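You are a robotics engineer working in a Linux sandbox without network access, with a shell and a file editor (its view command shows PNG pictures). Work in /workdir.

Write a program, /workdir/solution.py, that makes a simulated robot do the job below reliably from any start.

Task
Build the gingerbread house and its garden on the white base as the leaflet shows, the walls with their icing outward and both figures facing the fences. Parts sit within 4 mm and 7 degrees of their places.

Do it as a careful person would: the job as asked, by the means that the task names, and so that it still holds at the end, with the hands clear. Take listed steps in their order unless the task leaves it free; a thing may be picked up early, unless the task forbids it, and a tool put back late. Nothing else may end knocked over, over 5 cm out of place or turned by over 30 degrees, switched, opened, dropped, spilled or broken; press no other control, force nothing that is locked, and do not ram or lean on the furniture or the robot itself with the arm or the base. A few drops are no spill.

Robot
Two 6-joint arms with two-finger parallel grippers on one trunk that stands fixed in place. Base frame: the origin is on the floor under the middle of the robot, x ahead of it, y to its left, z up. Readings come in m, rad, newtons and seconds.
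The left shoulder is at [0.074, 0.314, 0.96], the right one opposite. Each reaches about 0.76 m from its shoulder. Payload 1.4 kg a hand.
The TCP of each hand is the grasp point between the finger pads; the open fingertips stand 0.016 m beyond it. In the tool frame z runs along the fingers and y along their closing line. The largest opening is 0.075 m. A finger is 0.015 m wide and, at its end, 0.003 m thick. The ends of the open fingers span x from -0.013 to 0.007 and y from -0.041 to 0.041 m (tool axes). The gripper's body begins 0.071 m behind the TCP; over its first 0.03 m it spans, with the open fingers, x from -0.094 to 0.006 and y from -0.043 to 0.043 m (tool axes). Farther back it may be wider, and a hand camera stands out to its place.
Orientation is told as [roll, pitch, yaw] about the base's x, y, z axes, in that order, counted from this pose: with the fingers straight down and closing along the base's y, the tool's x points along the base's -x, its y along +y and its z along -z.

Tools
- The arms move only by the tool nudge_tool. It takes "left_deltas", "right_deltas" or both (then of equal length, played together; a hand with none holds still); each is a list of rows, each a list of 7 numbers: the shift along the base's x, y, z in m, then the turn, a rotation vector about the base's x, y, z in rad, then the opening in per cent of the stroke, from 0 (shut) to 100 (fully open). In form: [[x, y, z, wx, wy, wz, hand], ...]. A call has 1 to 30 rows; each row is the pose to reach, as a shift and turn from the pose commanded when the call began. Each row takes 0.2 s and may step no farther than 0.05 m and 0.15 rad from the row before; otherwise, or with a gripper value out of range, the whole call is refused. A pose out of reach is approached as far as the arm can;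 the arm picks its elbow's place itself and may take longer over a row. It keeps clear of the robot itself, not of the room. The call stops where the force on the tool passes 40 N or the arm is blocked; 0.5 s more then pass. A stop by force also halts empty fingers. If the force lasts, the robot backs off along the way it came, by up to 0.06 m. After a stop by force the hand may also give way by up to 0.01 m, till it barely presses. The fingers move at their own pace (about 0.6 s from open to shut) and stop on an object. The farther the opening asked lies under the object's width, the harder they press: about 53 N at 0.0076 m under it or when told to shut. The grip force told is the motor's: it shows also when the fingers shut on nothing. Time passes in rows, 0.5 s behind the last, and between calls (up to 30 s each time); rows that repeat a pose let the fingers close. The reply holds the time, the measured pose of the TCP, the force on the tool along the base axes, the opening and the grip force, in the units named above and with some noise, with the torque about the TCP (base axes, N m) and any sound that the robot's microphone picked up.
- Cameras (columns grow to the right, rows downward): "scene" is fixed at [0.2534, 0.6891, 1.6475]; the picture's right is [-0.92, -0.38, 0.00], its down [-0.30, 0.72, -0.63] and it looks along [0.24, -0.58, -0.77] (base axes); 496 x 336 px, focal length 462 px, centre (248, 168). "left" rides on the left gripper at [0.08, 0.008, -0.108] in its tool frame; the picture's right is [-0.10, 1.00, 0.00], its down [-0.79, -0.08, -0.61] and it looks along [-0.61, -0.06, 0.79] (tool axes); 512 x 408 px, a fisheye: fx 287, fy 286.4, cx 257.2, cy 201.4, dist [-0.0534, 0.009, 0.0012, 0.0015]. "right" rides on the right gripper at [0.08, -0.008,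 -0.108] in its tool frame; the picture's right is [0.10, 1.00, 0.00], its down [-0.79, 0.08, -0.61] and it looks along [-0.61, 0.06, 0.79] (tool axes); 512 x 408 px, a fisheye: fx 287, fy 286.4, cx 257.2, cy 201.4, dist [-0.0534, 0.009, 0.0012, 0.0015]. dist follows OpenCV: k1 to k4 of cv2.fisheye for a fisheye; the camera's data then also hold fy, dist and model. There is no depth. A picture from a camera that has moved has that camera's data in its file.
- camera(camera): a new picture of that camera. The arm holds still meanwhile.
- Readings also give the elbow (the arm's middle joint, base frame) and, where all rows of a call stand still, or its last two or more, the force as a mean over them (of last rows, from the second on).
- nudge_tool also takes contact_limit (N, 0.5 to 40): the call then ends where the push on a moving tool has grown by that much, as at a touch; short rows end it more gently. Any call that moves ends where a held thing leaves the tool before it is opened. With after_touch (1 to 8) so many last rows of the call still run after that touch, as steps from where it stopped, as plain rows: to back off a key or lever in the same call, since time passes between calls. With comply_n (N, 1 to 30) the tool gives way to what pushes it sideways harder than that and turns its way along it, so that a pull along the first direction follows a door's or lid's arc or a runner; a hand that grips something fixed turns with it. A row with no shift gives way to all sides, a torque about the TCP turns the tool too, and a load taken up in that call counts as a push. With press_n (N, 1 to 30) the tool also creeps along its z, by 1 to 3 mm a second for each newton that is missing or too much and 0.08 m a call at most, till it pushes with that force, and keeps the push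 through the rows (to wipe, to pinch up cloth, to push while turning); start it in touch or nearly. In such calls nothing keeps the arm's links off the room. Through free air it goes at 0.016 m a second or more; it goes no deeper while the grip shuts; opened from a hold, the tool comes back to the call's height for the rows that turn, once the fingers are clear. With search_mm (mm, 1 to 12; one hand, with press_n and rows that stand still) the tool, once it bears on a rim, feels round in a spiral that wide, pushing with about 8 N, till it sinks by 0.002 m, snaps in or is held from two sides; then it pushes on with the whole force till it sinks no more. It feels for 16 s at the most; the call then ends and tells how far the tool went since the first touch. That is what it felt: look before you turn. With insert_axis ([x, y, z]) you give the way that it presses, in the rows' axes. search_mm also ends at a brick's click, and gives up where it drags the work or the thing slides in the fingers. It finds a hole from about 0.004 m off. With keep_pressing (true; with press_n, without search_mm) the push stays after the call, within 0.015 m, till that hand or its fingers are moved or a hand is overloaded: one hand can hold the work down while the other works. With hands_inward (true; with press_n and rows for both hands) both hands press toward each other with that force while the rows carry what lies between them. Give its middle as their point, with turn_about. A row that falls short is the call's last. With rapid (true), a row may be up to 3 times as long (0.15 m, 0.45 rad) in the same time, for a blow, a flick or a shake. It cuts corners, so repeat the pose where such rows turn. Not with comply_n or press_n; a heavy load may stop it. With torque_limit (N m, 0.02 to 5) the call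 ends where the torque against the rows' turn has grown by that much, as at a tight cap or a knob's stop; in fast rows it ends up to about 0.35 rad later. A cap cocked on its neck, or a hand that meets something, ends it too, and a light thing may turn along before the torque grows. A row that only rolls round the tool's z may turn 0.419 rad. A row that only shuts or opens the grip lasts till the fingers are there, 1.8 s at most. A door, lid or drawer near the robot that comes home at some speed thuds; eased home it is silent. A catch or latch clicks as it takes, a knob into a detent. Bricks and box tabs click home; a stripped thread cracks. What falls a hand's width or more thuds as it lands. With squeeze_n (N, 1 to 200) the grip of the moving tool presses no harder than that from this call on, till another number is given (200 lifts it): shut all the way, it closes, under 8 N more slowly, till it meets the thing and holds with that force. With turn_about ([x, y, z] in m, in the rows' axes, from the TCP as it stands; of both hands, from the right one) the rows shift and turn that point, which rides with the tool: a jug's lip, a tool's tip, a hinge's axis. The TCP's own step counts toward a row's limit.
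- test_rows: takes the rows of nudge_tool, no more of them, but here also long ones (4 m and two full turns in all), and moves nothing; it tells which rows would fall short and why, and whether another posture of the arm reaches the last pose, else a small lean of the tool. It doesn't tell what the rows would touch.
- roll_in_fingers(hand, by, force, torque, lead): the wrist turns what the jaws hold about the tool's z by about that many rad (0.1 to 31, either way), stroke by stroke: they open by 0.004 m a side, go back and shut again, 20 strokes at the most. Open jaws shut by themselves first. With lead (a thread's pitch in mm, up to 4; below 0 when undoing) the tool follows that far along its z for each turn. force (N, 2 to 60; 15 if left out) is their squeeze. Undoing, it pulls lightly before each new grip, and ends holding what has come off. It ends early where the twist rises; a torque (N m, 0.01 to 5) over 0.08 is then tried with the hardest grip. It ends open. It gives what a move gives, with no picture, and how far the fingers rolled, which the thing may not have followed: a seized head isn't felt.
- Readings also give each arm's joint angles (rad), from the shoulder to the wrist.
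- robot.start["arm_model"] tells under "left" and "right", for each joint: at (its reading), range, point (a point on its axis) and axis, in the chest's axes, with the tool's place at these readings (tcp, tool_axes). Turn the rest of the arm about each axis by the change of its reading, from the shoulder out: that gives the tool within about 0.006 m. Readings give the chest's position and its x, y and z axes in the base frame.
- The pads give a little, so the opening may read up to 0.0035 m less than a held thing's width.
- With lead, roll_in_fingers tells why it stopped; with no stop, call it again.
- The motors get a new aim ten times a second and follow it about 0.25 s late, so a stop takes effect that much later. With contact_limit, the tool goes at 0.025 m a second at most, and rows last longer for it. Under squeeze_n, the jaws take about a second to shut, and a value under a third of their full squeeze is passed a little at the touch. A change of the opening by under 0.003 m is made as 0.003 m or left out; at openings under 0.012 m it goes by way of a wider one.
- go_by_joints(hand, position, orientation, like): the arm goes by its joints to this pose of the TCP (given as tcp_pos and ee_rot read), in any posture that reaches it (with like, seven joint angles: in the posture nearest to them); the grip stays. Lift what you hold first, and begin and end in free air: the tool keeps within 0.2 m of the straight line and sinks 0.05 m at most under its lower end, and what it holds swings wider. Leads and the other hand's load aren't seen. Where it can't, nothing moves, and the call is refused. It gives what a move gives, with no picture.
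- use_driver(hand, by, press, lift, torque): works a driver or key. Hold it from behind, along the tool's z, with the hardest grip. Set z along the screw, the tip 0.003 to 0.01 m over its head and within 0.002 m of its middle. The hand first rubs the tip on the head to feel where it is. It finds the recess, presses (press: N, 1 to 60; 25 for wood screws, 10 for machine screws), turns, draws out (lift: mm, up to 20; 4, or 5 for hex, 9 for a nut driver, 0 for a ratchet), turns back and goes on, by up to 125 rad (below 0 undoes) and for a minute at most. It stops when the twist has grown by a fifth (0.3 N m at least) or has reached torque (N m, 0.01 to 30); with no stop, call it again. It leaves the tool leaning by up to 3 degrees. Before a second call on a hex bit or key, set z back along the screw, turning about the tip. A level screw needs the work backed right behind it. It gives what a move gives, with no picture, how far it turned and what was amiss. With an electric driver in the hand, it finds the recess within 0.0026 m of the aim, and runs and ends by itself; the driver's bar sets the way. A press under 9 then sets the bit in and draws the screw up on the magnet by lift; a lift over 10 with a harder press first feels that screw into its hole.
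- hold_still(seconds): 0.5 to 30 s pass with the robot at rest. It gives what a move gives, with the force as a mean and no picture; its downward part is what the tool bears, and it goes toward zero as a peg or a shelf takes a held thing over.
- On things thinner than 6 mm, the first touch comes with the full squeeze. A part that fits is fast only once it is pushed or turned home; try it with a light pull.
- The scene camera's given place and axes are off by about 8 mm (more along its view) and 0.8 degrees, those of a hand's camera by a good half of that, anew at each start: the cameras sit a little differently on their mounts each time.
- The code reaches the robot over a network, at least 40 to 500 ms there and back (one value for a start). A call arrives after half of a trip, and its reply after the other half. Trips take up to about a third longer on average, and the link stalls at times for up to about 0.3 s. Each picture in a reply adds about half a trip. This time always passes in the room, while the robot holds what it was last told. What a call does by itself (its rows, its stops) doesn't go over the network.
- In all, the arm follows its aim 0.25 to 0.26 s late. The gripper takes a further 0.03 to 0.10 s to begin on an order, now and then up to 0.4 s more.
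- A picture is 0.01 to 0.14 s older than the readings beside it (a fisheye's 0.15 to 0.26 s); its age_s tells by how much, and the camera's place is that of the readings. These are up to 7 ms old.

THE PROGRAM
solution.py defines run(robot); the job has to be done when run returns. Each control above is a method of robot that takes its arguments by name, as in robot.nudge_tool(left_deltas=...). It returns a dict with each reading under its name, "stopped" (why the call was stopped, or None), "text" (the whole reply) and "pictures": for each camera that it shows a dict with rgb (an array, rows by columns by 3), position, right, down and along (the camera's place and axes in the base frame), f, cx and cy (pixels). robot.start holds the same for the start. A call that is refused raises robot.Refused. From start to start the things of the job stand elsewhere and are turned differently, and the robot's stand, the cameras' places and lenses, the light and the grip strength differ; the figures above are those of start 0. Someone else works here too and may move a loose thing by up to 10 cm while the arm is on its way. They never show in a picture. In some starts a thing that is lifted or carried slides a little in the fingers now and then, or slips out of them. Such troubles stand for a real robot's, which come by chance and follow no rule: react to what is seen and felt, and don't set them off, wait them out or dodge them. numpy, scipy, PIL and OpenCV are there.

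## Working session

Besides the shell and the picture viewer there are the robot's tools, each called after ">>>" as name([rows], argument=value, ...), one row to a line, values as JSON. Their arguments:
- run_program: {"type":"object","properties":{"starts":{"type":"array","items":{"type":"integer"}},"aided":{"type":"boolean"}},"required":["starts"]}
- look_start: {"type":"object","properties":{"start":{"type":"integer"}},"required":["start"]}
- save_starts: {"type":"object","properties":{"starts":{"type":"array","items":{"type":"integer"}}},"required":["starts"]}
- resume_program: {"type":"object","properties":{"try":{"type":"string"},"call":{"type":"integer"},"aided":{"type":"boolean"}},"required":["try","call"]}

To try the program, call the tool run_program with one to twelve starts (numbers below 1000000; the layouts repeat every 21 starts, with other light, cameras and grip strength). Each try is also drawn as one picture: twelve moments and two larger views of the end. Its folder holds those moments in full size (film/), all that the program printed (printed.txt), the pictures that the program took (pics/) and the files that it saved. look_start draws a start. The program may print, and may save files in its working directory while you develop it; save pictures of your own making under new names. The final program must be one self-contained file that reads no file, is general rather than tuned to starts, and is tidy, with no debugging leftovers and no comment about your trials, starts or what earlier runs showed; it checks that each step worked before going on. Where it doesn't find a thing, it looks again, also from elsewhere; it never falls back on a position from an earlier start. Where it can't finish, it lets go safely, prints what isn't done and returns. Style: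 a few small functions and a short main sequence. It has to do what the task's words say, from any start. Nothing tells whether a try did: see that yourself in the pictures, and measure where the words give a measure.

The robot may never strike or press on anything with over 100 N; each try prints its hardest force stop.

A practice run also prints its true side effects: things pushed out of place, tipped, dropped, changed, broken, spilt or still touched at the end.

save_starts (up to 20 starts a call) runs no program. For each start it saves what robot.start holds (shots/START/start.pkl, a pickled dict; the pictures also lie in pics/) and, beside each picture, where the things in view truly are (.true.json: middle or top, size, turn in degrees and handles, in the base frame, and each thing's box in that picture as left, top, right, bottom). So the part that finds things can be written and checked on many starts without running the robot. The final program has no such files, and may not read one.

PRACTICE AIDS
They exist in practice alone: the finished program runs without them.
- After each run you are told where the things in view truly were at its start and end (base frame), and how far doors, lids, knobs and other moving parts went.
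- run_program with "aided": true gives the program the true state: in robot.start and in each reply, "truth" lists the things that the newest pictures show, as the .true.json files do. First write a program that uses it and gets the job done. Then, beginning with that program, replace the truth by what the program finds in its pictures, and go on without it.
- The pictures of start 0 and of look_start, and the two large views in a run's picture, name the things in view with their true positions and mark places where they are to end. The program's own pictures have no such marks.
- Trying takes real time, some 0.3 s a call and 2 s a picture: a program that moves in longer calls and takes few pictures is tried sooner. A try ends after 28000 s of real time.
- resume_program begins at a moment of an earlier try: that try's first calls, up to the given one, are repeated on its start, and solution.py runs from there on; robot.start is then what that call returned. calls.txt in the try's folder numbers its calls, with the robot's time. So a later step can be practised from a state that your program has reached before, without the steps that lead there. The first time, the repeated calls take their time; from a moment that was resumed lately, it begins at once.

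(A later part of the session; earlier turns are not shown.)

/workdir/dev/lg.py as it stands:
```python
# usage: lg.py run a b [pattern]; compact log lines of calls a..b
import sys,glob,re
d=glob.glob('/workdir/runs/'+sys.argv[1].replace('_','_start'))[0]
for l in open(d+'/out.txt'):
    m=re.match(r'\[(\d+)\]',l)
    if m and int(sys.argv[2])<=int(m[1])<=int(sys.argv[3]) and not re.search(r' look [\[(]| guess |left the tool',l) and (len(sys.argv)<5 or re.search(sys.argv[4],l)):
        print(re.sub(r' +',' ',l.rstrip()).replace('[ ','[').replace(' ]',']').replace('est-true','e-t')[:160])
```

```bash
cd /workdir; cat src/p6a_scene.py src/p6b_find.py
```

```text
# ---------------------------------------------------------------- what is known of the kit, and looking at it

BOARD_HEIGHT = 0.752
BACK, NOWHERE = pose(-Z * 45 * MM), pose(-Z)


class Seat:
    """A place for a part: a pose on a support, the depth and width of its slot, and the poses by which the part comes there."""

    def __init__(self, support, place, depth=0, width=0, way=(), catches=()):
        self.support, self.place, self.depth, self.width = support, place, depth * MM, width * MM
        self.catches, self.up = [height * MM for height in (depth, *catches) if height], place[2, :3]
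        self.way = list(way) or [self.above(self.depth + 28 * MM)]

    def above(self, height):
        return pose(self.up * height)

    @property
    def pose(self):
        return self.support.pose @ self.place


def spot(x, y, z=0, yaw=0):
    return pose(np.array([x, y, z]) * MM, Z * yaw * DEG)


class Scene:
    def __init__(self, robot):
        self.arms = [Arm(robot, 'left'), Arm(robot, 'right')]
        kit = pose((0.54, 0, BOARD_HEIGHT))
        self.board, self.base = Body('board', BOARD, kit), Body('base', BASE, kit)
        self.parts = [Body(kind, SHAPES[kind], kit @ spot(x, y)) for kind, x, y in RACKED]
        for part, (kind, x, y) in zip(self.parts, RACKED):
            part.seat = Seat(self.board, spot(x, y), 16 if kind == 'stick' else RACK_TOP, 10)
        self.parts += [Body(kind, SHAPES[kind], NOWHERE) for kind in ('roof', 'roof', 'chimney')]
        self.luck = np.random.default_rng(0)

    def on(self, support):
        return [support] + [part for part in self.parts if part.seat and part.seat.support is support]

    def other(self, arm):
        return self.arms[arm is self.arms[0]]

    def table(self):
        return Body('table', TABLE, self.board.pose)

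    def room(self, *but, shunned=None):
        things = [self.board, self.base, Body('', SURROUNDS, self.board.pose), Body('', SHELF, pose())] + [part for part in self.parts if part.seat]
        return Room([thing for thing in things if thing not in but], shunned)

    def travel(self, arm, goal, opening=None):
        """Takes an arm through free air to joint angles."""
        other = self.other(arm)
        room = self.room(shunned=arm_points(other, other.q, other.opening, other.load()))
        arm.follow(route(arm, room, goal, arm.load()), (0.3, 0.5, 0.5, 0.3) if arm.part else (0.5, 0.8, 0.8, 0.5), opening=opening)

    def ready(self, arm, tool, opening):
        """Brings the open hand to just before a grip. First the fingers shut once in free air, which sets their count."""
        self.park(self.other(arm))
        rises = np.array([raised(arm, arm.q, height) for height in (0, 0.03, 0.07, 0.12)])
        k = np.argmax(np.minimum(self.room().clearance(arm_points(arm, rises, 0)), 10 * MM))
        if k:
            self.travel(arm, rises[k])
        arm.jaws(0)
        arm.jaws(opening)
        self.travel(arm, arm.nearest(tool @ BACK))
        arm.pin()

    def park(self, arm):
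        goal = inverse(pose((0.24, 0.5 * arm.side, 0.99)) @ FINGERS_DOWN, arm.side)[0]
        if abs(goal - arm.q).max() > 0.1:
            self.travel(arm, goal)

    def look(self, *arms, reaches=(14, 4), slid=1):
        """Takes pictures and places them by the board and the base; the arms' calibrations learn from that."""
        views, freedoms = [arm.view() for arm in arms], []
        for arm, view in zip(arms, views):
            riders = view.masks + [arm.part] * bool(arm.part)
            if arm.part:
                arm.part.pose = arm.tool @ arm.hold
            freedoms += [arm.freedom(view, riders), loose([view] + riders, view.pose, 0.7, 0.15)]
        for arm, view in zip(arms, views):
            view.masks = view.masks + self.other(arm).hand() + self.other(arm).limb()
        freedoms.append(loose(self.on(self.base), self.base.pose, (slid, slid, 0), (0, 0, 0.3 * slid)))
        found, agree = fit(views, [self.board, self.base], self.parts, freedoms, reaches)
        for arm, view, (unknowns, cover) in zip(arms, views, found[::2]):
            arm.learn(view, unknowns, cover)
        note('look %s %s' % (agree[self.base], agree[self.board]))
        return views

    def refine(self, views, part, freedom, reaches=(10, 4)):
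        """Fits a part to placed views; gives the share of its edges that agree."""
        good, total = fit(views, [self.board, self.base] + self.parts + [self.table()], [], [freedom], reaches)[1][part]
        return good / (total + 10)

    def find_kit(self):
        """Finds the board in the pictures of both hands, and starts their calibration."""
        for x, y, pitch in ((0.3, 0.19, 0), (0.42, 0.19, -20), (0.3, 0.33, -10), (0.36, 0.16, 10)):
            views = []
            for arm in self.arms:
                arm.follow([inverse(pose((x, y * arm.side, 0.99), Y * pitch * DEG) @ FINGERS_DOWN, arm.side)[0]])
                arm.errors, arm.doubt = np.zeros(len(arm.DOUBT)), np.diag(arm.DOUBT)
                views.append(arm.view())
            grid, kit = floor_plan(np.array([0.54, 0, BOARD_HEIGHT]), 0.55, 5 * MM), self.on(self.board) + [self.base]
            rests = spin(Z, np.arange(-16, 17, 4) * DEG)
            scans = scan([Chart(view, []) for view in views], BOARD + BASE, rests, grid)
            place = leaders((area, pose(point) @ rest) for rest, areas in zip(rests, scans) for area, point in peaks(areas, grid, 1))[0][1]
            for body in kit:
                body.pose = place @ body.seat.place if body.seat else place
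            for arm, view, doubt in zip(self.arms, views, (1, 0)):
                freedoms = [arm.freedom(view, view.masks), loose([view] + view.masks, view.pose, 1.5, 0.3),
                            loose(kit, place, np.array([15, 15, 0]) * doubt + 0.01, np.array([0, 0, 2]) * doubt)]
                found, agree = fit([view], [self.board, self.base] + self.parts, [], freedoms, (44, 22, 10, 4))
                arm.learn(view, *found[0])
                view.agree = agree
            if all(view.agree[self.base][0] > 0.6 * view.agree[self.base][1] + 20 for view in views):
                return
        raise Trouble('the kit was not found')

    def vantages(self, arm, target, distances, room, dip=0.6):
        """Joint angles from which the arm's camera looks down at the target, well clear of the things."""
        tools = pose(turn=self.luck.uniform(-0.8, 0.8, (2500, 3)) * (1, 1, 0)) @ spin(Z, self.luck.uniform(-2.4, 2.4, 2500)) @ FINGERS_DOWN
        cameras = tools @ arm.mount
        rays = unit(cameras[:, :3, 2] - 0.3 * cameras[:, :3, 1])
        tools[:, :3, 3] = target - self.luck.uniform(*distances, (2500, 1)) * rays - cameras[:, :3, 3]
        q, leeway = arm.joints(tools)
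        q = q[(leeway > 8 * MM) & (q[:, 1] > -0.55) & (rays[:, 2] < -dip) & (tools[:, 2, 3] > BOARD_HEIGHT + 0.09)][:300]
        return q[room.clearance(arm_points(arm, q, arm.opening)) > 20 * MM] if len(q) else q

    def inspect(self, place, part=None):
        """Pictures of a place from two sides, taken by the nearer arm; the first is from above, or where the part that is there shows best."""
        arm, views = self.arms[int(place[1] < 0)], []
        self.park(self.other(arm))
        for far, dip in ((0.27, 0.65), (0.34, 0.45), (0.5, 0.3)):
            q = self.vantages(arm, place, (far - 0.09, far), self.room(), min(dip, 0.4) if part else dip)
            if len(q) > 10:
                break
        else:
            return views
        eyes = arm.camera_at(q)[:, :3, 3]
        sides = unit(eyes - place)
        first = self.clearest(eyes, part) if part else np.argmax(sides[:, 2] - 0.1 * abs(q - arm.q).max(1))
        for k in first, np.argmax(np.linalg.norm(sides - sides[first], axis=1) - 0.15 * abs(q - q[first]).max(1)):
            self.travel(arm, q[k], 40 * MM)
            views += self.look(arm)
        return views

    def watch(self, arm, part, tools):
        """Sends the other arm to a new place from which it sees most of a part on its way through these tool poses; gives the arms that can look."""
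        other, there = self.other(arm), Body(part.name, part.faces, tools[-1] @ arm.hold)
        room = self.room(shunned=np.vstack(arm_points(arm, arm.joints(np.array(tools + [tools[-1] @ BACK]))[0], 30 * MM, arm.load())))
        q = self.vantages(other, there.middle + (tools[0] - tools[-1])[:3, 3] / 3, (0.22, 0.42), room, 0.35)
        if not len(q):
            return [arm]
        eyes = other.camera_at(q)[:, :3, 3]
        away = np.linalg.norm(eyes - other.camera_at(other.q)[:3, 3], axis=1)
        fresh = away >= min(0.1, np.median(away))
        self.travel(other, q[fresh][self.clearest(eyes[fresh], there, arm.hand(tools[-1]))])
        return [arm, other]

    def clearest(self, eyes, part, more=()):
        """Which of the eyes sees most of a part."""
        facing = abs(unit(eyes - part.middle) @ part.pose[:3, 2 if part.name == 'roof' else 0]) * (part.name not in ('chimney', 'stick'))
        promise = (0.2 + facing) / np.linalg.norm(eyes - part.middle, axis=1) * self.luck.uniform(0.7, 1, len(eyes))
        things = [part, *more] + [other for other in self.parts if other.seat and other is not part]
        return max(np.argsort(-promise)[:30], key=lambda k: showing(things, eyes[k], part.middle) * np.linalg.norm(eyes[k] - part.middle) ** 0.5)

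    def calibrate(self, arm):
        """Looks at the kit from the postures that teach most about the arm's errors."""
        for x, y in ((-40, 60), (-20, 130), (0, 20), (-60, 100)):
            q = self.vantages(arm, at(self.board.pose, np.array([x, y * arm.side, 20]) * MM), (0.24, 0.26), self.room())
            if len(q):
                tried = arm.errors + arm.doubt.T[:, None] * 1e-3
                moves = inv(arm.camera_at(q)) @ arm.camera_at(q, tried)
                unsure = np.sqrt(((moves[..., :3, 3] * 3) ** 2).sum((0, 2)) + ((moves[..., :3, :3] - np.eye(3)) ** 2).sum((0, 2, 3)) / 2)
                self.travel(arm, q[np.argmax(unsure / (4 + abs(q - arm.q).max(1)))])
                self.look(arm, reaches=(30, 10, 4))


# ---------------------------------------------------------------- finding parts that lie loose

SWEEP = [(-20, -240), (-110, -40), (150, -150), (60, 40), (-80, 220), (90, 250), (-200, -200), (-200, 120), (180, 100), (0, 380)]
ON_ITS_SIDES = [spin(axis, turn * DEG) for axis in (X, Y) for turn in (90, -90)]
RESTS = {'roof': [pose()], 'chimney': [pose(), ON_ITS_SIDES[0], ON_ITS_SIDES[2], spin(X, np.pi)], 'stick': ON_ITS_SIDES[:1],
         **dict.fromkeys(OUTLINES, ON_ITS_SIDES[2:])}


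def lying(part, place, rest, yaw):
    """The pose in which a part lies with its middle over a place."""
    points = apply(rest, part.points)
    return pose(place, Z * yaw * DEG) @ pose(-(points.min(0) + points.max(0) * (1, 1, 0)) / (2, 2, 1)) @ rest


def guesses(scene, views, part, place):
    """The poses round a place in which the part would explain the views best, each unlike the others."""
    known = [scene.table(), scene.board, scene.base] + [other for other in scene.parts if other.seat]
    grid = floor_plan(place, 0.22, 2.5 * MM)
    grid[..., 2] = scene.room(*scene.parts).height(grid, 6 * MM)
    allowed = (abs(apply(inv(scene.board.pose), grid)[..., :2] - (-20 * MM, 30 * MM)) < (210 * MM, 370 * MM)).all(-1)
    rests = [lying(part, np.zeros(3), rest, yaw) for rest in RESTS[part.name] for yaw in range(0, 180 if part.name == 'roof' else 360, 15)]
    scans, found = scan([Chart(view, known) for view in views], part.faces, rests, grid), []
    for area, guess in leaders(((area, pose(point) @ rest) for rest, areas in zip(rests, scans) for area, point in peaks(areas * allowed, grid, 3)), 999):
        twins = [guess] + [guess @ spin(Z, np.pi)] * (part.name not in OUTLINES)
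        if area > 1e-4 and all(np.any(np.array(gap(twin, other)) > (25 * MM, 40 * DEG)) for other in found for twin in twins):
            found.append(guess)
    return found[:8]


def identify(scene, views, part, place):
    """Fits a part round a place in every likely way; gives the best share of agreeing edges and leaves it in that pose."""
    def fitted(guess):
        part.pose, tilt = guess, 0.5 if part.name == 'chimney' else 5
        share = scene.refine(views, part, loose([part], pose(part.middle), (3, 3, tilt), (tilt, tilt, 6)), (14, 8, 4))
        note('guess %.2f' % share, inv(scene.board.pose) @ part.pose, part)
        return share, part.pose

    best = 0, NOWHERE
    for guess in guesses(scene, views, part, place):
        best = leaders([best, fitted(guess)])[0] if best[0] < 0.8 else best
    if part.name == 'chimney' and 0.15 < best[0] < 0.8:
        turns = [spin(Z, np.pi / 2), spin(X, np.pi), spin(X, np.pi) @ spin(Z, np.pi / 2)]
        best = leaders([best] + [fitted(best[1] @ spot(0, 0, 20) @ turn @ spot(0, 0, -20)) for turn in turns])[0]
    share, part.pose = best
    return share


def find(scene, part, seats=()):
    """Looks for a part in the given slots, then where it was last, then all over the board and round it."""
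    places = [part.middle] * int(part.pose[2, 3] > 0) + [at(scene.board.pose, (x * MM, y * MM, 0)) for x, y in SWEEP]
    part.seat = None
    for seat in (seat for seat in seats if seat.depth):
        part.pose = seat.pose
        share = scene.refine(scene.inspect(part.middle, part), part, sway(part, seat, 2), (14, 4))
        note('in slot %.2f' % share, inv(seat.pose) @ part.pose, part)
        if share > 0.45:
            part.seat = seat
            return
    for place in places[:1] + places * 2:
        for closer in (False, True):
            part.pose, place = NOWHERE, np.r_[place[:2], BOARD_HEIGHT]
            views = scene.inspect(place)
            share = identify(scene, views, part, place) if views else 0
            if share > (0.45 if closer else 0.7) + 0.15 * (part.name in OUTLINES):
                part.seat = Seat(scene.board, inv(scene.board.pose) @ part.pose)
                return
            if share < 0.21:
                break
            place = part.middle
    part.pose = NOWHERE
    raise Trouble(f'the {part.name} was not found')
```

```bash
cd /workdir; cat src/p7_plan.py src/p9_main.py; cat dev/m6.py
```

```text
# ---------------------------------------------------------------- choosing arm, grip and stops

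LEANS = np.array([0] + [a * s for a in range(3, 34, 3) for s in (1, -1)]) * DEG
Grips = collections.namedtuple('Grips', 'tools widths costs')
Stance = collections.namedtuple('Stance', 'cost seat lean slant cage opening')
Leg = collections.namedtuple('Leg', 'cost part arm grip width source target')


def tool_on(point, yaw, tilt, pitch=0):
    """The tool's pose with the pads' middle at a point, closing at a yaw and a pitch from the x axis and tilted about that line."""
    return spot(*point, yaw) @ spin(Y, pitch * DEG) @ spin(X, tilt * DEG) @ FINGERS_DOWN @ spin(Z, np.pi / 2) @ pose(-Z * PAD)


def grips(kind, points, widths, most=80, step=10):
    """Ways to hold a part, from points with their costs, yaws (or yaws and pitches) with the part's width there, and the greatest tilt."""
    found, outline = [], outline_points(SHAPES[kind])
    for (point, cost), (line, width), tilt in itertools.product(points, widths.items(), range(-most, most + 1, step)):
        yaw, *pitch = np.atleast_1d(line)
        tool = tool_on(point, yaw, tilt, *pitch)
        x, _, z = apply(inv(tool), outline).T
        if ((z > -55 * MM) | (x > 15 * MM) & (z > -85 * MM)).all():
            found.append((tool, width * MM, cost + 0.6 * (tilt / 60) ** 2 + 0.1 * tool[2, 0] + (width - min(widths.values())) / 4))
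    return Grips(*map(np.array, zip(*found)))


BY_FACES = {0: THICK, 180: THICK}
GRIPS = {
    'gable': grips('gable', [((0, 0, 80), 0), ((0, 0, 94), 0.3), ((0, 30, 70), 0.3), ((0, -30, 70), 0.3)], BY_FACES),
    'wall': grips('wall', [((0, y, 52), abs(y) / 60) for y in (0, 16, -16, 32, -32)], BY_FACES),
    'figure': grips('figure', [((0, 0, 45), 0)], BY_FACES, 80, 5),
    'fence': grips('fence', [((0, 0, 28), 0)], BY_FACES, 80, 5),
    'forked tree': grips('forked tree', [((0, 12, 54), 0), ((0, -12, 54), 0), ((0, 0, 36), 0.3)], BY_FACES),
    'pointed tree': grips('pointed tree', [((0, y * s, z), cost) for y, z, cost in ((18, 53, 0), (21, 26, 0.5)) for s in (1, -1)], BY_FACES),
    'stick': grips('stick', [((0, 0, 52), 0)], dict.fromkeys(range(0, 360, 20), 12), 60),
    'roof': grips('roof', [((0, 0, 18.5), 0)], dict.fromkeys(range(0, 360, 15), 20), 48, 4),
    'chimney': grips('chimney', [((0, 0, 25), 0)], {0: 26, 90: 30, 180: 26, 270: 30}, 176, 4),
}
RIM_GRIPS = {
    'chimney': [grips('chimney', [((x, 0, z), 0) for x in (7, -7) for z in (11, 18)], {90: 30, 270: 30}, 178, 3),
                grips('chimney', [((x, y, 20), 0) for x in (5, -5) for y in (12, -12)], {(0, 90): 40, (0, -90): 40}, 178, 3)],
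}


def sunk(seat, lean):
    """How high above its seat a leaning plate comes to rest in the slot."""
    reach = (seat.width - THICK * MM * np.cos(lean)) / np.tan(max(abs(lean), 1e-3)) - THICK * MM / 2 * np.sin(abs(lean)) + 1 * MM
    return max(0, seat.depth - reach) if lean else 0


def cages(arm, part, seat, tools, lean):
    """For each grip, the least leaning pose within reach whose open fingers stand on both sides of the upright plate, and that opening."""
    found, openings, points = np.zeros_like(tools), np.full(len(tools), np.inf), skin(part.faces)
    for more in np.radians([20, 16, 12, 8, 4, 0]):
        pivots = pose(at(tools, Z * PAD))
        leaning = pivots @ spin(Y, lean + np.sign(lean) * more) @ inv(pivots) @ tools
        x, y, z = np.moveaxis(apply(inv(leaning), points), -1, 0)
        between = (z < 18 * MM) & (x < 10 * MM) & (x > 1.2 * z - 28 * MM)
        low, high = np.where(between, y, 1).min(1), np.where(between, y, -1).max(1)
        leaning = leaning @ pose(np.outer((low + high) / 2, Y))
        good = (arm.joints(seat.pose @ leaning)[1] > (1 * MM if more < 20 * DEG else -4 * MM)) & (high - low < STROKE - 20 * MM)
        found[good], openings[good] = leaning[good], (high - low)[good] + 18 * MM
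    return found, openings


def slants(part, seat, taking):
    """The poses, on its seat, that a part may take in the fingers: leaning in its slot, or turned by the closing jaws; each with a toll."""
    if part.name in OUTLINES and 0 < seat.depth <= GROOVE * MM:
        return [(lean, seat.above(sunk(seat, lean)) @ spin(Y, lean), (lean / (9 * DEG)) ** 2 + 0.3 * (bool(lean) + taking * (sunk(seat, lean) / MM) ** 2))
                for lean in LEANS]
    middle = pose(part.points.mean(0))
    turns = (0, 10, -10, 20, -20, 30, -30) if part.name == 'chimney' and taking else (0,)
    return [(0, middle @ spin(seat.up, turn * DEG) @ inv(middle), (turn / 12) ** 2) for turn in turns]


def stances(arm, room, part, seat, taking=False, holds=None):
    """For each of the grips (by default, for the present one) how the part is best held at this seat."""
    holds = holds or Grips(inv(arm.hold)[None], np.array([arm.opening]), np.zeros(1))
    best = [Stance(np.inf, seat, *[None] * 4)] * len(holds.tools)
    for lean, slant, toll in slants(part, seat, taking):
        turned, costs = pose(-seat.up * sunk(seat, lean)) @ slant, np.array([stance.cost for stance in best])
        q, leeway = arm.joints(seat.pose @ np.array([slant] + [place @ turned for place in seat.way])[:, None] @ holds.tools)
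        leeway[1] += 8 * MM * (len(seat.way) > 1)
        k = np.nonzero((leeway.min(0) > -4 * MM) & (costs > toll + 0.2))[0]
        if not len(k):
            continue
        cage, opening = cages(arm, part, seat, holds.tools[k], lean) if lean else (slant @ holds.tools[k], holds.widths[k] + 20 * MM + 0.035 * gap(slant, pose())[1])
        k, cage, opening = (values[opening < STROKE] for values in (k, cage, opening))
        if not len(k):
            continue
        free, spare = arm.joints(seat.pose @ np.array([cage, cage @ BACK]))
        clear = np.minimum(room.clearance(arm_points(arm, q[:, k], holds.widths[k])).min(0), room.clearance(arm_points(arm, free, opening)).min(0))
        spare = np.minimum(spare.min(0), leeway.min(0)[k])
        cost = toll + np.interp(clear / MM, (1.9, 2, 4, 6, 10), (1e3, 4, 1.5, 0.5, 0)) + np.interp(spare / MM, (-4, -3.9, 0, 4, 12), (1e3, 16, 1.6, 0.4, 0))
        for i in np.nonzero(cost < np.minimum(costs[k], 100))[0]:
            best[k[i]] = Stance(cost[i], seat, lean, slant, cage[i], opening[i])
    return best


def free_slots(scene, room, part):
    """Seats in the empty slots of the base and the racks that the part fits into."""
    foot, points = np.ptp(part.points[part.points[:, 2] < 1 * MM], axis=0) / MM, skin(part.faces)
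    seats = [Seat(support, spot(x, y, z, yaw + 90 * (dx > dy)), depth, min(dx, dy))
             for support, slots, z, depth in ((scene.base, BASE_SLOTS, BASE_TOP - GROOVE, GROOVE), (scene.board, RACK_SLOTS, 0, RACK_TOP))
             for x, y, dx, dy in slots for yaw in (0, 180) if 0 < min(dx, dy) - foot[0] < 4 and max(dx, dy) > foot[1] + 1]
    return [seat for seat in seats if room.clearance(apply(seat.pose, points[points[:, 2] > seat.depth + 10 * MM])) > 5 * MM]


def free_places(scene, room, part):
    """Seats on roomy level places of the board and the base: for each way to rest, one before the robot and one to each side."""
    seats, points = [], skin(part.faces)
    grid = np.array(list(itertools.product(range(-140, 101, 8), range(-296, 297, 8), [0]))) * MM
    rests = [pose()] + ON_ITS_SIDES if part.name == 'chimney' else [pose()]
    for (support, z), rest, yaw in itertools.product(((scene.board, 0), (scene.base, BASE_TOP)), rests, range(0, 360, 30)):
        places = lying(part, grid + Z * z * MM, rest, yaw)
        spread, top = apply(support.pose @ places, points), support.pose[2, 3] + z * MM
        borne = (abs(room.height(spread) - top) < 0.7 * MM).mean(-1) > (0.75 if part.name == 'roof' else 0.99)
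        places = places[borne & (room.height(spread, 10 * MM).max(-1) < top + 1 * MM)]
        distances = np.linalg.norm((support.pose @ places)[:, None, :2, 3] - [(0.45, 0), (0.48, 0.3), (0.48, -0.3)], axis=-1)
        seats += [Seat(support, places[k]) for k, best in set(zip(distances.argmin(0), distances.min(0))) if best < 0.17] if len(places) else []
    return seats


def legs_by(scene, room, part, holds):
    """Gives a function that finds the cheapest leg between two seats with one of these grips, or from no seat with the present one."""
    options = functools.cache(lambda arm, seat, taking: stances(arm, room, part, seat, taking, holds))

    def leg(source, target):
        if not source:
            arm = next(arm for arm in scene.arms if arm.part is part)
            stance = stances(arm, room, part, target)[0]
            return Leg(stance.cost + 3, part, arm, inv(arm.hold), arm.opening, None, stance)
        legs = []
        for arm in scene.arms:
            taken = options(arm, source, True)
            given = options(arm, target, False) if min(stance.cost for stance in taken) < np.inf else taken
            costs = holds.costs + [a.cost + b.cost + 3 for a, b in zip(taken, given)] + scene.luck.uniform(0, min(part.mishaps, 2), len(taken))
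            k = costs.argmin()
            legs.append(Leg(costs[k], part, arm, holds.tools[k], holds.widths[k], taken[k], given[k]))
        return cheapest(legs)

    return leg


def plan(scene, part, goals):
    """The first leg of the cheapest way to bring a part to one of the goals, setting it down on the way to change the grip if that pays.

    Where there is no such way, any leg will do that takes the part by its rim to a free place.
    """
    room = scene.room(part)
    leg = legs_by(scene, room, part, GRIPS[part.name])
    best = cheapest(leg(part.seat, goal) for goal in goals)
    best = best._replace(cost=best.cost + 4 * part.mishaps * (not part.seat))
    for stops, toll in ((free_slots, 0), (free_places, 8 * (part.name in OUTLINES))):
        for stop in stops(scene, room, part) if best.cost > 7 + toll else ():
            first = leg(part.seat, stop)
            if first.cost + toll + 3 < best.cost:
                best = cheapest([best, first._replace(cost=first.cost + toll + cheapest(leg(stop, goal) for goal in goals).cost)])
    if best.cost == np.inf and part.seat:
        stops = free_places(scene, room, part)
        for leg in (legs_by(scene, room, part, holds) for holds in RIM_GRIPS.get(part.name, ())):
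            best = cheapest([best] + [leg(part.seat, stop) for stop in stops])
    return best


def cheapest(legs):
    return min(legs, key=lambda leg: leg.cost)


# ---------------------------------------------------------------- the job

def leaflet(base):
    """The leaflet's steps in their order: the kind of part, and the seats that would do for it."""
    def slot(x, y, yaws=(0, 180), depth=GROOVE, **more):
        return [Seat(base, spot(x, y, BASE_TOP - GROOVE, yaw), depth, 8, **more) for yaw in yaws]

    def on_top(place):
        return [Seat(base, place @ spot(0, 0, 0, yaw)) for yaw in (0, 180)]

    under_hooks = [[spot(12, 0, 80, turn), spot(12, 0, 22, turn), spot(0, 0, 24)] for turn in (28, -28)]
    return [('gable', slot(84.5, 0, [180])), ('gable', slot(-14.5, 0, [0])),
            *[('wall', [seat for way in under_hooks for seat in slot(35, 44.5 * side, [-90 * side], way=way)]) for side in (-1, 1)],
            *[('roof', on_top(spot(35, 30.5 * side, 92.5) @ spin(X, -side * 40 * DEG))) for side in (1, -1)],
            ('chimney', on_top(spot(35, 0, 116))),
            ('forked tree', slot(40, -114)), ('pointed tree', slot(40, -114, (90, -90), 80, way=[spot(0, 0, 100)], catches=(44, GROOVE))),
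            ('figure', slot(-45, -114, [0])), ('figure', slot(0, 112, [0])),
            ('stick', slot(-85, 120, range(0, 360, 90))), ('fence', slot(-90, 52)), ('fence', slot(-90, -52))]


def survey(scene):
    for arm in scene.arms:
        arm.follow([inverse(pose((0.24, 0.5 * arm.side, 0.99)) @ FINGERS_DOWN, arm.side)[0]])
    scene.find_kit()
    for arm in scene.arms:
        scene.park(scene.other(arm))
        scene.calibrate(arm)
    checkpoint(scene, 'calibrated')
    for part in scene.parts:
        if not part.seat:
            find(scene, part)


def recover(scene, leg):
    """After a part was missed or lost: clears the hand and looks for the part."""
    arm, part = leg.arm, leg.part
    if arm.part:
        part.pose = arm.tool @ arm.hold
        arm.let_go(leg.width + 20 * MM)
    arm.glide([arm.tool @ BACK], 0.2)
    find(scene, part, [stance.seat for stance in (leg.source, leg.target) if stance])


def bring(scene, parts, goals):
    """Brings the handiest of the parts to one of the goals, in as many legs as it takes."""
    for _ in range(10):
        leg = cheapest(plan(scene, part, goals) for part in parts)
        if leg.cost == np.inf:
            if not leg.part.seat or leg.part.seat.depth or leg.part.middle[0] < 0.55:
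                raise Trouble(f'no arm can bring the {leg.part.name} to its place')
            rake(scene, leg.part)
            continue
        say(leg.part.name, desc(leg))
        parts = [leg.part]
        try:
            if leg.source:
                pick(scene, leg)
            put(scene, leg.arm, leg.target)
        except Trouble as trouble:
            say('MISHAP', trouble)
            leg.part.mishaps += 1
            if isinstance(trouble, Lost) or not leg.arm.part:
                recover(scene, leg)
        checkpoint(scene, 'put')
        if leg.part.seat in goals:
            return leg.part
    raise Trouble(f'the {parts[0].name} could not be brought to its place')


def draw_near(scene):
    """Pulls a base that stands far off nearer, after clearing the gap before it."""
    if scene.base.pose[0, 3] > 0.535:
        for part in scene.parts:
            x, y, _ = at(inv(scene.base.pose), part.middle) / MM
            if not part.seat.depth and x < -110 and abs(y) < 175:
                places = free_places(scene, scene.room(part), part)
                bring(scene, [part], [seat for seat in places if seat.up[2] > 0.9 and abs(seat.place[1, 3]) > 200 * MM])
        pull_base(scene, 44 * MM)


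def audit(scene, built):
    """Looks over the parts that stand free once more, and puts back any that has shifted; the chimney comes off before a roof does."""
    views, chimney = {}, scene.parts[-1]
    for part, goals in built.items():
        if part.name not in ('gable', 'wall', 'forked tree'):
            if part.seat in goals:
                side = np.sign(part.seat.place[1, 3] + MM)
                views[side] = views.get(side) or scene.inspect(at(scene.base.pose, np.array([-30, 80 * side, 50]) * MM))
                try:
                    verify(scene, part, views[side], 1.1)
                except Lost:
                    find(scene, part, goals)
            if part.seat not in goals:
                if part.name == 'roof' and chimney.seat in built[chimney]:
                    bring(scene, [chimney], [seat for seat in free_places(scene, scene.room(chimney), chimney) if seat.up[2] > 0.9])
                views.clear()
                bring(scene, [part], goals)


def withdraw(scene, arm):
    """Sets down what the hand still holds, and takes the arm out of the way."""
    with contextlib.suppress(Trouble):
        if arm.part:
            bring(scene, [arm.part], free_slots(scene, scene.room(), arm.part) + free_places(scene, scene.room(), arm.part))
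    with contextlib.suppress(Trouble):
        if arm.part:
            points = arm_points(arm, arm.q, arm.opening, arm.load())
            arm.glide([pose(-Z * max(0, (points[:, 2] - scene.room().height(points)).min())) @ arm.tool], 0.15)
            arm.let_go(arm.opening + 20 * MM)
            arm.glide([arm.tool @ BACK], 0.3)
        scene.park(arm)
def run(robot):
    robot=begin(robot)
    try:
        S=Scene(robot);built={}
        try:
            survey(S);checkpoint(S,'found')
            for p in S.parts[11:]: note('FOUND '+p.name,inv(S.board.pose)@p.pose,p)
            draw_near(S);checkpoint(S,'near')
            for kind,goals in leaflet(S.base):
                built[bring(S,[p for p in S.parts if p.name==kind and p not in built],goals)]=goals
            say('AUDIT');audit(S,built)
        except Trouble as e: say('NOT DONE',e)
        for a in S.arms: withdraw(S,a)
        checkpoint(S,'end');score(robot)
    except Exception: say(traceback.format_exc())
    finally: finish()
```

```bash
cd /workdir; cat src/p8_skills.py
```

```text
# ---------------------------------------------------------------- picking up and putting down

HOVER = 5 * MM
NUDGES = [(0, 0), (0, 0), (2, 0), (-2, 0), (0, 2), (0, -2)]


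def sway(part, seat, scale=1, rise=0.7):
    """How a part may have moved where it rests."""
    if seat.depth:
        return loose([part], part.pose, np.array([1, 1.5, rise]) * scale, np.array([rise / 1.5, 3, 0.6]) * scale)
    return loose([part], pose(part.middle), np.array([2, 2, 0.15 if part.name == 'chimney' else 1]) * scale, np.array([1, 1, 2]) * scale)


def check_hold(scene, arms, play=1):
    """Looks at the kit and at how the part sits in the first arm's hand, and tells how well that fits.

    Where it fits worse than before, the part may have slid or swung; that is believed only on a clearly better fit.
    """
    arm, part, views = arms[0], arms[0].part, scene.look(*arms)
    pads, expected = arm.tool @ pose(Z * PAD), part.pose
    down, play = unit(pads[:3, 1] * pads[2, 1] - Z) * MM, 0.2 if part.name == 'chimney' else play
    # A held roof shows a little narrower along the grip's line.
    squashed = np.eye(4) - 0.006 * arm.squeeze * (part.name == 'roof') * np.pad(np.outer(arm.hold[1, :3], arm.hold[1, :3]), (0, 1))

    def fitted(start, scale, reaches):
        freedoms = [loose([part], pads, np.array([2, 0.7, 2]) * scale, np.array([0.6, 3, 0.6]) * scale)[part], np.r_[1.5 * down, 0, 0, 0]]
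        if part.name == 'roof':
            freedoms.append(loose([part], start, 0, Z * 2 * scale)[part])
        part.pose = start @ squashed
        return scene.refine(views, part, {part: np.column_stack(freedoms)}, reaches), part.pose @ np.linalg.inv(squashed)

    share, place = fitted(expected, play, (10, 4))
    tag = '%.2f' % share
    if share < max(0.45, arm.share - 0.12):
        other = leaders([fitted(expected, 4, (36, 14, 4))] + [fitted(pose(down * slide) @ expected, play, (16, 8, 4)) for slide in (-7, 7, 14, 21)])[0]
        if max(share, other[0]) < 0.3 and part.name in OUTLINES:
            swung = [pads @ spin(Y, angle * DEG) @ inv(pads) @ expected for angle in range(-90, 91, 12) if abs(angle) > 10]
            other = leaders([other] + [found for found in (fitted(start, 2.5, (20, 10, 4)) for start in swung) if found[0] > 0.58])[0]
        tag += ' %.2f' % other[0]
        if other[0] > max(0.45, share + 0.19):
            share, place = leaders([other, fitted(other[1], 1, (10, 4))])[0]
    part.pose = place if share > 0.3 else expected
    arm.hold, arm.share = inv(arm.tool) @ part.pose, share
    note('hold %s %.1f N' % (tag, arm.squeeze), arm.grip0 @ arm.hold, arm.part)
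    return share


def close_in(arm, cage):
    """Brings the open fingers along their length to a pose."""
    arm.glide([cage @ BACK, cage @ pose(-Z * 12 * MM)], 0.3)
    for slack in (2, 2, 2.5, 3, 4, 5, 6):
        arm.approach(cage @ pose(-Z * 12 * MM), cage)
        note('cage', inv(cage) @ arm.tool)
        if gap(arm.tool @ pose(Z * PAD), cage @ pose(Z * PAD))[0] < slack * MM:
            return


def pick(scene, leg):
    part, arm, stance, seat = leg.part, leg.arm, leg.source, leg.part.seat
    scene.ready(arm, seat.pose @ stance.cage, stance.opening)
    share = scene.refine(scene.look(arm), part, sway(part, seat))
    note('rest %.2f' % share, inv(seat.pose) @ part.pose, part)
    if share < 0.3 / (1 + part.mishaps) and not seat.depth:
        raise Lost(part)
    part.pose = part.pose if share > 0.25 else seat.pose
    close_in(arm, part.pose @ stance.cage)
    if stance.lean:
        arm.glide([seat.pose @ stance.slant @ leg.grip], 0.15)
    if not arm.pinch(leg.width):
        arm.jaws(stance.opening)
        arm.glide([part.pose @ stance.cage, part.pose @ stance.cage @ BACK], 0.2)
        raise Lost(part)
    off = inv((seat.pose if stance.lean else part.pose) @ stance.slant @ leg.grip) @ arm.tool
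    arm.part, arm.hold, part.seat = part, inv(leg.grip @ pose(off[:3, 3] * (1, 0, 1), rotvec(off) * Y)), None
    arm.grip0, arm.share = leg.grip, 1
    arm.glide([seat.pose @ place @ inv(seat.pose) @ arm.tool for place in seat.way[::-1]], 0.25 if len(seat.way) == 1 else 0.12)
    note('lifted %.1f mm %.1f N' % (arm.opening / MM, arm.squeeze))


class Fitting:
    """Putting the part in an arm's hand on a seat, with the other arm watching."""

    def __init__(self, scene, arm, stance):
        self.scene, self.arm, self.part, self.stance, self.seat = scene, arm, arm.part, stance, stance.seat
        self.limit, self.misses, self.line = stance.cost + 6, 0, None
        self.way_out = [self.tool(place) for place in self.seat.way[::-1]]
        scene.park(scene.other(arm))
        scene.travel(arm, arm.nearest(self.way_out[-1]))
        arm.pin()
        for _ in range(3):
            self.arms = scene.watch(arm, self.part, [self.tool(place) for place in self.seat.way + [pose(), self.seat.above(min(self.seat.depth, 0.04))]])
            if check_hold(scene, self.arms) > 0.42:
                break

    def feasible(self):
        """Chooses the stance anew for the way the part now sits in the fingers; tells whether there is one."""
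        stance = stances(self.arm, self.scene.room(), self.part, self.seat)[0]
        say('  stance %.1f > %.1f lean %s' % (self.stance.cost, stance.cost, stance.lean and round(stance.lean / DEG)))
        if stance.cost < self.limit:
            self.stance, self.rest = stance, sunk(self.seat, stance.lean)
        return stance.cost < self.limit

    def tool(self, place):
        return self.seat.pose @ place @ spin(Y, self.stance.lean) @ inv(self.arm.hold)

    def place(self):
        return inv(self.seat.pose) @ self.arm.tool @ self.arm.hold @ spin(Y, -self.stance.lean)

    def offsets(self, aim=pose()):
        ends = self.part.foot if self.seat.depth else self.part.points
        return apply(self.place(), ends) - apply(aim, ends)

    def check(self, play):
        """Looks at the part in the hand. A wall hardly shows its ends between the gables, but there they centre it."""
        check_hold(self.scene, self.arms, play)
        if len(self.seat.way) > 1 and abs(self.offsets()[:, 0]).max() < 4 * MM:
            shift = -self.seat.pose[:3, 1] * at(self.place(), Z * 32 * MM)[1]
            self.arm.hold = inv(self.arm.tool) @ pose(shift) @ self.arm.tool @ self.arm.hold

    def lower(self, height, *strokes):
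        """Brings the part straight to a height over its seat, and there makes strokes of so many mm along the seat's x and y."""
        start = pose(Z * ((self.arm.tool - self.line)[2, 3] + height - (self.offsets() @ self.seat.up).mean())) @ self.line
        self.arm.glide([start] + [pose(self.seat.pose[:3, :2] @ stroke * MM) @ start for stroke in strokes], 0.08)

    def in_line(self, aim, slack):
        if self.seat.depth:
            return (abs(self.offsets(aim)).max(0)[:2] < np.array([1.3, 1.7]) * MM * slack).all()
        return np.linalg.norm(self.offsets(aim), axis=1).max() < 2.2 * MM * slack

    def hover(self, attempt):
        """Comes to just over the seat, after misses a little to one side; tells whether the part is seen to be in line."""
        way, aim = self.seat.way, spot(*NUDGES[self.misses % len(NUDGES)]) @ self.seat.above(self.seat.depth + HOVER)
        if len(way) > 1:
            self.arm.glide([self.tool(place) for place in (way[:0:-1] if attempt else way[:1])], 0.2)
            self.arm.approach(self.tool(pose(Z * 15 * MM) @ way[1]), self.tool(way[1]))
            self.arm.glide([self.tool(place) for place in way[2:] + [aim]], 0.12)
        else:
            for higher in (HOVER * (not attempt), 0, 0, 0):
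                self.arm.approach(self.tool(way[0]), self.tool(self.seat.above(higher) @ aim))
                if not higher and self.in_line(aim, 1):
                    break
        self.check(1 if len(way) > 1 or self.misses else 0.5)
        note('hover', self.place())
        self.line = self.arm.tool
        return self.in_line(aim, 1 + attempt / 6)

    def past(self, catch):
        x, _, z = self.offsets().T
        return z.max() < catch - 4.5 * MM or z.max() < self.rest + 2 * MM and abs(x.mean()) < 1.8 * MM

    def sink(self, catch):
        """Lowers the part past a height where it may catch. Stirred under a light push, its foot finds the way in."""
        deep = max(self.rest - 3 * MM, catch - 8 * MM)
        if abs(self.stance.lean) > 8 * DEG:
            self.lower(catch - 3 * MM, (10 * np.sign(self.stance.lean), 0), (0, 0))
        self.lower(deep)
        for radius in (5, -9):
            note('stir', self.place())
            if not self.past(catch):
                self.lower(deep, *disc(0, 0, radius, 8)[::np.sign(radius)], (0, 0))
        self.check(1)
        note('down', self.place())
        self.misses += not self.past(catch)
        return self.past(catch)

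    def release(self):
        """Lets go; the open fingers push a leaning plate upright, so that it slides home."""
        self.lower(self.rest - 0.5 * MM * (not self.seat.depth))
        for _ in range(3 * (not self.seat.depth)):
            along = self.offsets()[:, 0].mean()
            if abs(along) > 1.2 * MM:
                note('again', self.place())
                self.line = pose(-0.8 * along * self.seat.pose[:3, 0]) @ self.line
                self.lower(HOVER)
                self.lower(-0.5 * MM)
        note('home', self.place())
        self.arm.let_go(self.stance.opening)
        self.part.seat, self.part.pose = self.seat, self.seat.pose
        if self.stance.lean:
            self.arm.glide([self.seat.pose @ self.stance.cage], 0.12)
            self.arm.jaws(self.stance.opening - 12 * MM)
            self.arm.jaws(self.stance.opening)
        self.arm.glide([self.arm.tool @ BACK], 0.3)


def misfit(part, seat):
    """How far a part lies from a seat, as a share of what is allowed; it can't lie deeper, and it may lean by the slot's play."""
    point = at(part.pose, Z * seat.depth) if seat.depth else part.middle
    shift = point - at(seat.pose @ inv(part.pose), point)
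    return max(np.linalg.norm(np.maximum(shift, (-1, -1, 0))) / (4 * MM), gap(part.pose, seat.pose)[1] / (7 * DEG))


def verify(scene, part, views, limit=0.7):
    """Checks that a part sits on its seat, in doubt from two more sides; if it doesn't, its seat becomes the place where it is."""
    seat = part.seat
    for scale, reaches in ((1.5, (10, 4)), (4, (24, 10, 4))):
        part.pose = seat.pose
        share = scene.refine(views or scene.inspect(part.middle, part), part, sway(part, seat, scale, 2), reaches)
        note('placed %.2f off %.2f' % (share, misfit(part, seat)), inv(seat.pose) @ part.pose, part)
        if share > 0.35 and misfit(part, seat) < limit:
            return
        views = None
    if share < 0.35:
        raise Lost(part)
    place = seat.place if seat.depth else inv(seat.support.pose) @ part.pose
    part.seat = Seat(seat.support, place, seat.depth / MM, seat.width / MM, seat.way if seat.depth else ())


def put(scene, arm, stance):
    fitting = Fitting(scene, arm, stance)
    part, seat = fitting.part, fitting.seat
    if not fitting.feasible():
        raise Trouble(f'the {part.name} has shifted in the fingers')
    for attempt in itertools.takewhile(lambda attempt: not attempt or fitting.feasible(), range(10)):
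        if fitting.hover(attempt) and all(map(fitting.sink, seat.catches)):
            fitting.release()
            return verify(scene, part, scene.look(*fitting.arms))
    arm.glide(fitting.way_out, 0.12)
    raise Trouble(f'the {part.name} does not go into its place')


def haul(arm, way, distance):
    """Draws what the hand grips along a way, step by step, till it has come far enough or jams; tells how far it came."""
    start, pulled, most = arm.tool, 0, 60 * MM
    for _ in range(16):
        # The arm gives under the load, so the readings tell of 5 mm more than the load has come.
        gone = (arm.tool - start)[:3, 3] @ way - 5 * MM
        note('pull %.1f %.1f %s' % (gone / MM, pulled / MM, arm.reply[arm.name + '_wrist_force']), inv(start) @ arm.tool)
        if gone > distance - 1.5 * MM or pulled - gone > most:
            break
        most = min(most, pulled - gone + 7 * MM) if gone > 10 * MM else most
        pulled += min(0.8 * (distance - gone), 12 * MM)
        arm.send(arm.joints(blend(arm.tool_at(arm.aim - arm.droop), pose(way * pulled) @ start, np.linspace(0.2, 1, 5)))[0] + arm.droop)
    return max(gone, 0)


def pull_base(scene, distance):
    """Draws the base nearer by the ledge between a fence's slot and its edge."""
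    base, room, inward = scene.base, scene.room(scene.base), -scene.board.pose[:3, 0]
    holds = np.array([tool_on((-105.5, y, BASE_TOP), yaw, tilt) for y in (30, -30) for yaw in (0, 180) for tilt in range(-20, 21, 5)])
    options, opening = [], 28 * MM
    for arm in scene.arms:
        q, leeway = arm.joints(np.array([base.pose @ holds, base.pose @ holds @ BACK, pose(inward * distance) @ base.pose @ holds]))
        clear = room.clearance(arm_points(arm, q, 21 * MM)).min(0)
        options += [(min(a, 20 * MM) + min(b, 6 * MM) - 0.1 * (1 + hold[2, 2]), arm, hold) for a, b, hold in zip(leeway.min(0), clear, holds) if min(a, b) > 0]
    if not options:
        raise Trouble('the base is out of reach')
    _, arm, hold = leaders(options)[0]
    scene.ready(arm, base.pose @ hold, opening)
    for shift in (0, 0, 2.5, -2.5, 0):
        scene.look(arm)
        close_in(arm, base.pose @ spot(shift, 0, 13) @ hold)
        arm.glide([pose(-Z * 14 * MM) @ arm.tool], 0.08)
        note('ledge', inv(base.pose @ hold) @ arm.tool)
        if (arm.tool - base.pose @ hold)[2, 3] < 3 * MM:
            break
    if arm.pinch(14 * MM):
        base.pose = pose(inward * haul(arm, inward, distance)) @ base.pose
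    arm.send([arm.q + arm.droop])
    arm.let_go(21 * MM)
    arm.glide([arm.tool @ BACK], 0.2)
    scene.look(arm, reaches=(40, 14, 4), slid=6)
    scene.look(arm)
    note('base', inv(scene.board.pose) @ base.pose)


def rake(scene, part):
    """Draws a part that lies out of reach nearer, with the shut fingers hooked over its top."""
    arm, room, others = scene.arms[int(part.middle[1] < 0)], scene.room(), scene.room(part)
    points, inward = apply(part.pose, skin(part.faces)), unit((shoulder(arm.side) - part.middle) * (1, 1, 0))
    ways = [at(spin(Z, turn * DEG), inward) for turn in (0, 15, -15, 30, -30)]
    way = min(ways, key=lambda way: (others.height(points + way * 40 * MM, 4 * MM) > BOARD_HEIGHT + 5 * MM).sum())
    top, heading = points[points[:, 2] > points[:, 2].max() - 4 * MM].mean(0), np.degrees(np.arctan2(way[1], way[0]))
    for tilt, behind, yaw in itertools.product(range(30, 66, 2), np.arange(20, 49, 2) * MM, (0, 180)):
        start = pose(top - way * behind - Z * 10 * MM, np.cross(Z, way) * tilt * DEG) @ tool_on((0, 0, 7), heading + yaw, 0)
        path = [pose(Z * 14 * MM) @ start, start, pose(way * 60 * MM) @ start]
        q, leeway = arm.joints(np.array(path))
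        hands = arm_points(arm, q, 0)
        if leeway.min() > -1 * MM and room.clearance(hands[1]) > -1.5 * MM and others.clearance(hands[2]) > 2 * MM:
            break
    else:
        raise Trouble(f'the {part.name} is out of reach')
    say('rake', tilt, behind / MM, yaw, way, q[1] * 10, leeway / MM)
    scene.ready(arm, path[0], 0)
    scene.look(arm)
    close_in(arm, path[0])
    arm.glide(path + [pose(Z * 30 * MM) @ path[-1]], 0.12)
    part.pose = pose(way * 40 * MM) @ part.pose
    find(scene, part)
```

```bash
cd /workdir; python3 dev/lg.py 043_285 0 200 | cut -c1-150 | head -70; ls runs/043_start285 | head -20; grep -n -i "chimney" runs/043_start285/*.txt | head -8 | cut -c1-300
```

```text
[25] CHECKPOINT calibrated real 84 cpu 9 clock 73
[171] NOT DONE the chimney was not found
[172] CHECKPOINT end real 1024 cpu 231 clock 673
[173] SCORE gab MISSING gab MISSING wal MISSING wal MISSING roo MISSING roo MISSING chi MISSING for MISSING poi MISSING fig MISSING fig MISSING sti MI
[173] END real 1025 cpu 232
calls.txt
ck_172.pkl
ck_25.pkl
film
film.png
log.pkl
out.txt
pics
printed.txt
solution.py
runs/043_start285/out.txt:313:[171] NOT DONE the chimney was not found
```

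```bash
cd /workdir; python3 dev/lg.py 043_273 430 520 | cut -c1-200 | head -60; cat dev/raw.py dev/off.py
```

```text
[433] hold 0.59 0.59 9.4 N [1. 0. -0.2] [-0. -0.1 0.] | e-t [-2.8 -4.7 0.4] yaw 0.5 tilt 0/0
[433] stance 0.2 > 0.2 lean 0
[437] hold 0.52 9.4 N [1. 0.1 -0.2] [0. -0.1 0.] | e-t [-3.7 -4.4 -0.3] yaw -0.1 tilt 0/0
[437] hover [0.5 -0.6 3.7] [-0.1 -0.3 -0.1]
[438] home [-0.9 -0.8 3.9] [0.1 0. 0.]
[442] placed 0.56 off 0.24 [-0.7 -0.1 0.1] [0.1 -0.8 0.1] | e-t [-2.1 -4.7 0.1] yaw 1.1 tilt 1/0
[442] CHECKPOINT put real 1647 cpu 178 clock 1200
[442] forked tree [0. -12. 54.] r c5.7 tilt 50 camdn lean 0/-12 open 27/30 to [40. -114.]
[448] rest 0.61 [-0.2 0.3 0.2] [-0.1 -0.3 0.] | e-t [-0.9 -5.6 0.2] yaw 0.7 tilt 0/0
[450] cage [-0.3 -0.1 -0.5] [0.1 -0.2 -0.1]
[451] pinch 27.1 > 6.7 mm 4.1 N 1.2 s
[452] lifted 6.7 mm 3.6 N
[457] hold 0.72 0.72 4.2 N [-0.7 -2.7 0.2] [-0.1 -0. 0.1] | e-t [0.4 -5.4 1.1] yaw 0.8 tilt 11/11
[457] stance 2.4 > 2.4 lean -12
[461] hold 0.73 3.7 N [-0.7 -2.7 0.3] [0.1 0. 0.1] | e-t [0.1 -5.4 1.3] yaw 0.9 tilt 12/12
[461] hover [1.3 -0.5 18.3] [-0.1 -0.1 -0.2]
[461] stance 2.4 > 2.4 lean -12
[464] hold 0.69 3.4 N [-0.7 -2.9 0.6] [0.2 -0. 0.2] | e-t [-0.2 -4.6 1.2] yaw 0.9 tilt 12/12
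[464] hover [-0.1 0.1 20.2] [0.3 -0. -0.1]
[466] stir [0.4 0.2 8.7] [0.2 -0.4 0.1]
[466] stir [0.4 0.2 8.7] [0.2 -0.4 0.1]
[468] hold 0.65 4.0 N [-0.8 -2.4 0.6] [0.5 -0. 0.3] | e-t [0.2 -4.1 1.7] yaw 1.0 tilt 13/12
[468] down [0.6 0.7 8.7] [0.5 -0.5 -0.]
[469] home [0.6 0.9 9.2] [0.5 -0.5 0.2]
[476] placed 0.81 off 0.55 [0.4 0.3 1.2] [0.2 -3.8 -0.] | e-t [0. -4.5 1.] yaw 1.1 tilt 4/4
[476] CHECKPOINT put real 1759 cpu 190 clock 1285
[476] pointed tree [0. -21. 26.] r c8.3 tilt 50 camdn lean 0/0 open 27/27 to [40. -114.]
[482] rest 0.68 [0. 0. -0.] [0. 0. 0.1] | e-t [0.7 -5.9 -0.3] yaw 0.8 tilt 0/0
[484] cage [-0.1 1.4 0.5] [-0.2 -0. 0.]
[485] pinch 27.1 > 6.7 mm 3.7 N 1.4 s
[486] lifted 6.7 mm 4.4 N
[492] hold 0.85 0.82 4.2 N [-0.6 -2.6 1.5] [-1.3 0.1 0.] | e-t [-0.7 -4. 0.7] yaw 0.2 tilt 1/1
[492] stance 4.0 > inf lean None
[492] MISHAP the pointed tree has shifted in the fingers
[492] CHECKPOINT put real 1837 cpu 207 clock 1339
[492] NOT DONE no arm can bring the pointed tree to its place
[493] pointed tree [1. -19. 24.] r c7.0 tilt 51 camdn lean 0/0 open 26/26 to [-116. -184.]
[498] hold 0.80 3.6 N [-0.7 -3.8 2.6] [-2.1 0.2 0.] | e-t [0.2 -6. 0.8] yaw 0.5 tilt 1/0
[498] stance 0.0 > 0.0 lean 0
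[503] hold 0.80 3.7 N [-0.7 -4.2 3.] [-1.9 0.3 0.1] | e-t [0.5 -6.3 0.2] yaw 0.5 tilt 0/1
[503] hover [2.2 -0.5 5.5] [0.1 -0.1 -0.2]
[503] stance 0.0 > 0.0 lean 0
[506] hold 0.85 4.1 N [-0.8 -4.3 3.] [-1.9 0.3 0.1] | e-t [0.5 -6.5 0.4] yaw 0.8 tilt 0/1
[506] hover [-1.2 -1. 4.6] [-0.2 -0.1 0.1]
[507] home [-1. 1.5 0.9] [0.4 -0.3 0.2]
[511] placed 0.79 off 0.59 [-1.3 1.6 1.] [-0. -0.1 0.8] | e-t [-0.4 -6.2 0.7] yaw 1.5 tilt 0/0
[511] CHECKPOINT put real 1926 cpu 216 clock 1391
[512] CHECKPOINT end real 1931 cpu 217 clock 1398
[513] SCORE gab 0.7/0 gab 0.6/0 wal 0.2/0 wal 0.3/0 roo 0.9/0 roo 0.9/0 chi 1.1/0 for 2.0/4 poi MISSING fig MISSING fig MISSING sti MISSING fen MISSING fen MISS
[513] END real 1932 cpu 217
# usage: raw.py out run:n,n,n ... ; montage of the program's raw pictures
exec(open('/workdir/dev/off.py').read())
ims=[]
for a in sys.argv[1:]:
    run,ns=a.split(':');SH,files,LOG=logged(run)
    for n in map(int,ns.split(',')):
        n=max(k for k in files if k<=n);im=cv2.imread(files[n]);s=os.path.basename(files[n]).split('_')[1][:1]
        im=np.ascontiguousarray(np.rot90(im,2));cv2.putText(im,'%s %d %s'%(run[-3:],n,s),(5,20),0,.7,(0,255,255),2);ims.append(im)
mont(ims,'/workdir/tmp/raw.png',3)
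# offline helpers: scene from a checkpoint, placed views from the log
exec(open('/workdir/dev/base.py').read())
FACES=dict(SHAPES,board=BOARD,base=BASE,table=TABLE)
class Un(pickle.Unpickler):
    def persistent_load(s,p): return None if p=='spy' else globals()[p[1:]] if p[0]=='c' else FACES[p[1:]]
def folder(run): return glob.glob('/workdir/runs/'+run.replace('_','_start'))[0]
def scene_of(run,n=None):
    fs=sorted(glob.glob(folder(run)+'/ck_*.pkl'),key=lambda f:int(f.split('_')[-1][:-4]));f=fs[0] if n is None else [x for x in fs if int(x.split('_')[-1][:-4])<=n][-1]
    S=Un(open(f,'rb')).load()
    for b in S.parts+[S.board,S.base]: b.points=outline_points(b.faces);b.mishaps=0;b.foot=b.points[b.points[:,2]<1*MM]
    return S
def logged(run):
    run=folder(run);SH,LOG=pickle.load(open(run+'/log.pkl','rb'))
    calls=[int(l.split()[0]) for l in open(run+'/calls.txt') if l.strip().endswith('camera')]
    pics=sorted([f for f in glob.glob(run+'/pics/*.png') if not os.path.basename(f).startswith('000')],key=lambda f:int(os.path.basename(f).split('_')[0]))
    return SH,dict(zip(calls[::-1],pics[::-1])),LOG
HANDS=[PALM]+FINGERS+[PALM]+FINGERS+[CAMERA]+[CUBE]*8
def view_of(SH,files,n):
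    v=load(files[n]);c=[x for x in SH if x[0] in(n,n+1)];c=[x for x in c if x[0]==n] or c
    d=[np.linalg.norm(x[1][:3,3]-v.pose[:3,3]) for x in c];x=[x for x,e in zip(c,d) if e<min(d)+0.01][-1]
    v.pose=x[1];v.masks=[Body('h',f,p) for f,p in zip(HANDS,x[3])];v.bodies=[Body(k,FACES[k],p) for k,p in x[2] if k in FACES];return v
def note(tag,t=None,part=None): print('  ',tag,'' if t is None else '%s %s'%(t[:3,3]*1e3,rotvec(t)/DEG))
def scene_at(run,n):
    class R: pass
    r=R();r.start=pickle.load(open('/workdir/shots/0/start.pkl','rb'));S=Scene(r);SH,files,LOG=logged(run);x=[x for x in SH if x[0]<=n][-1]
    for b,(k,p) in zip([S.board,S.base]+S.parts,x[2]): b.pose=p
    return S,SH,files
```

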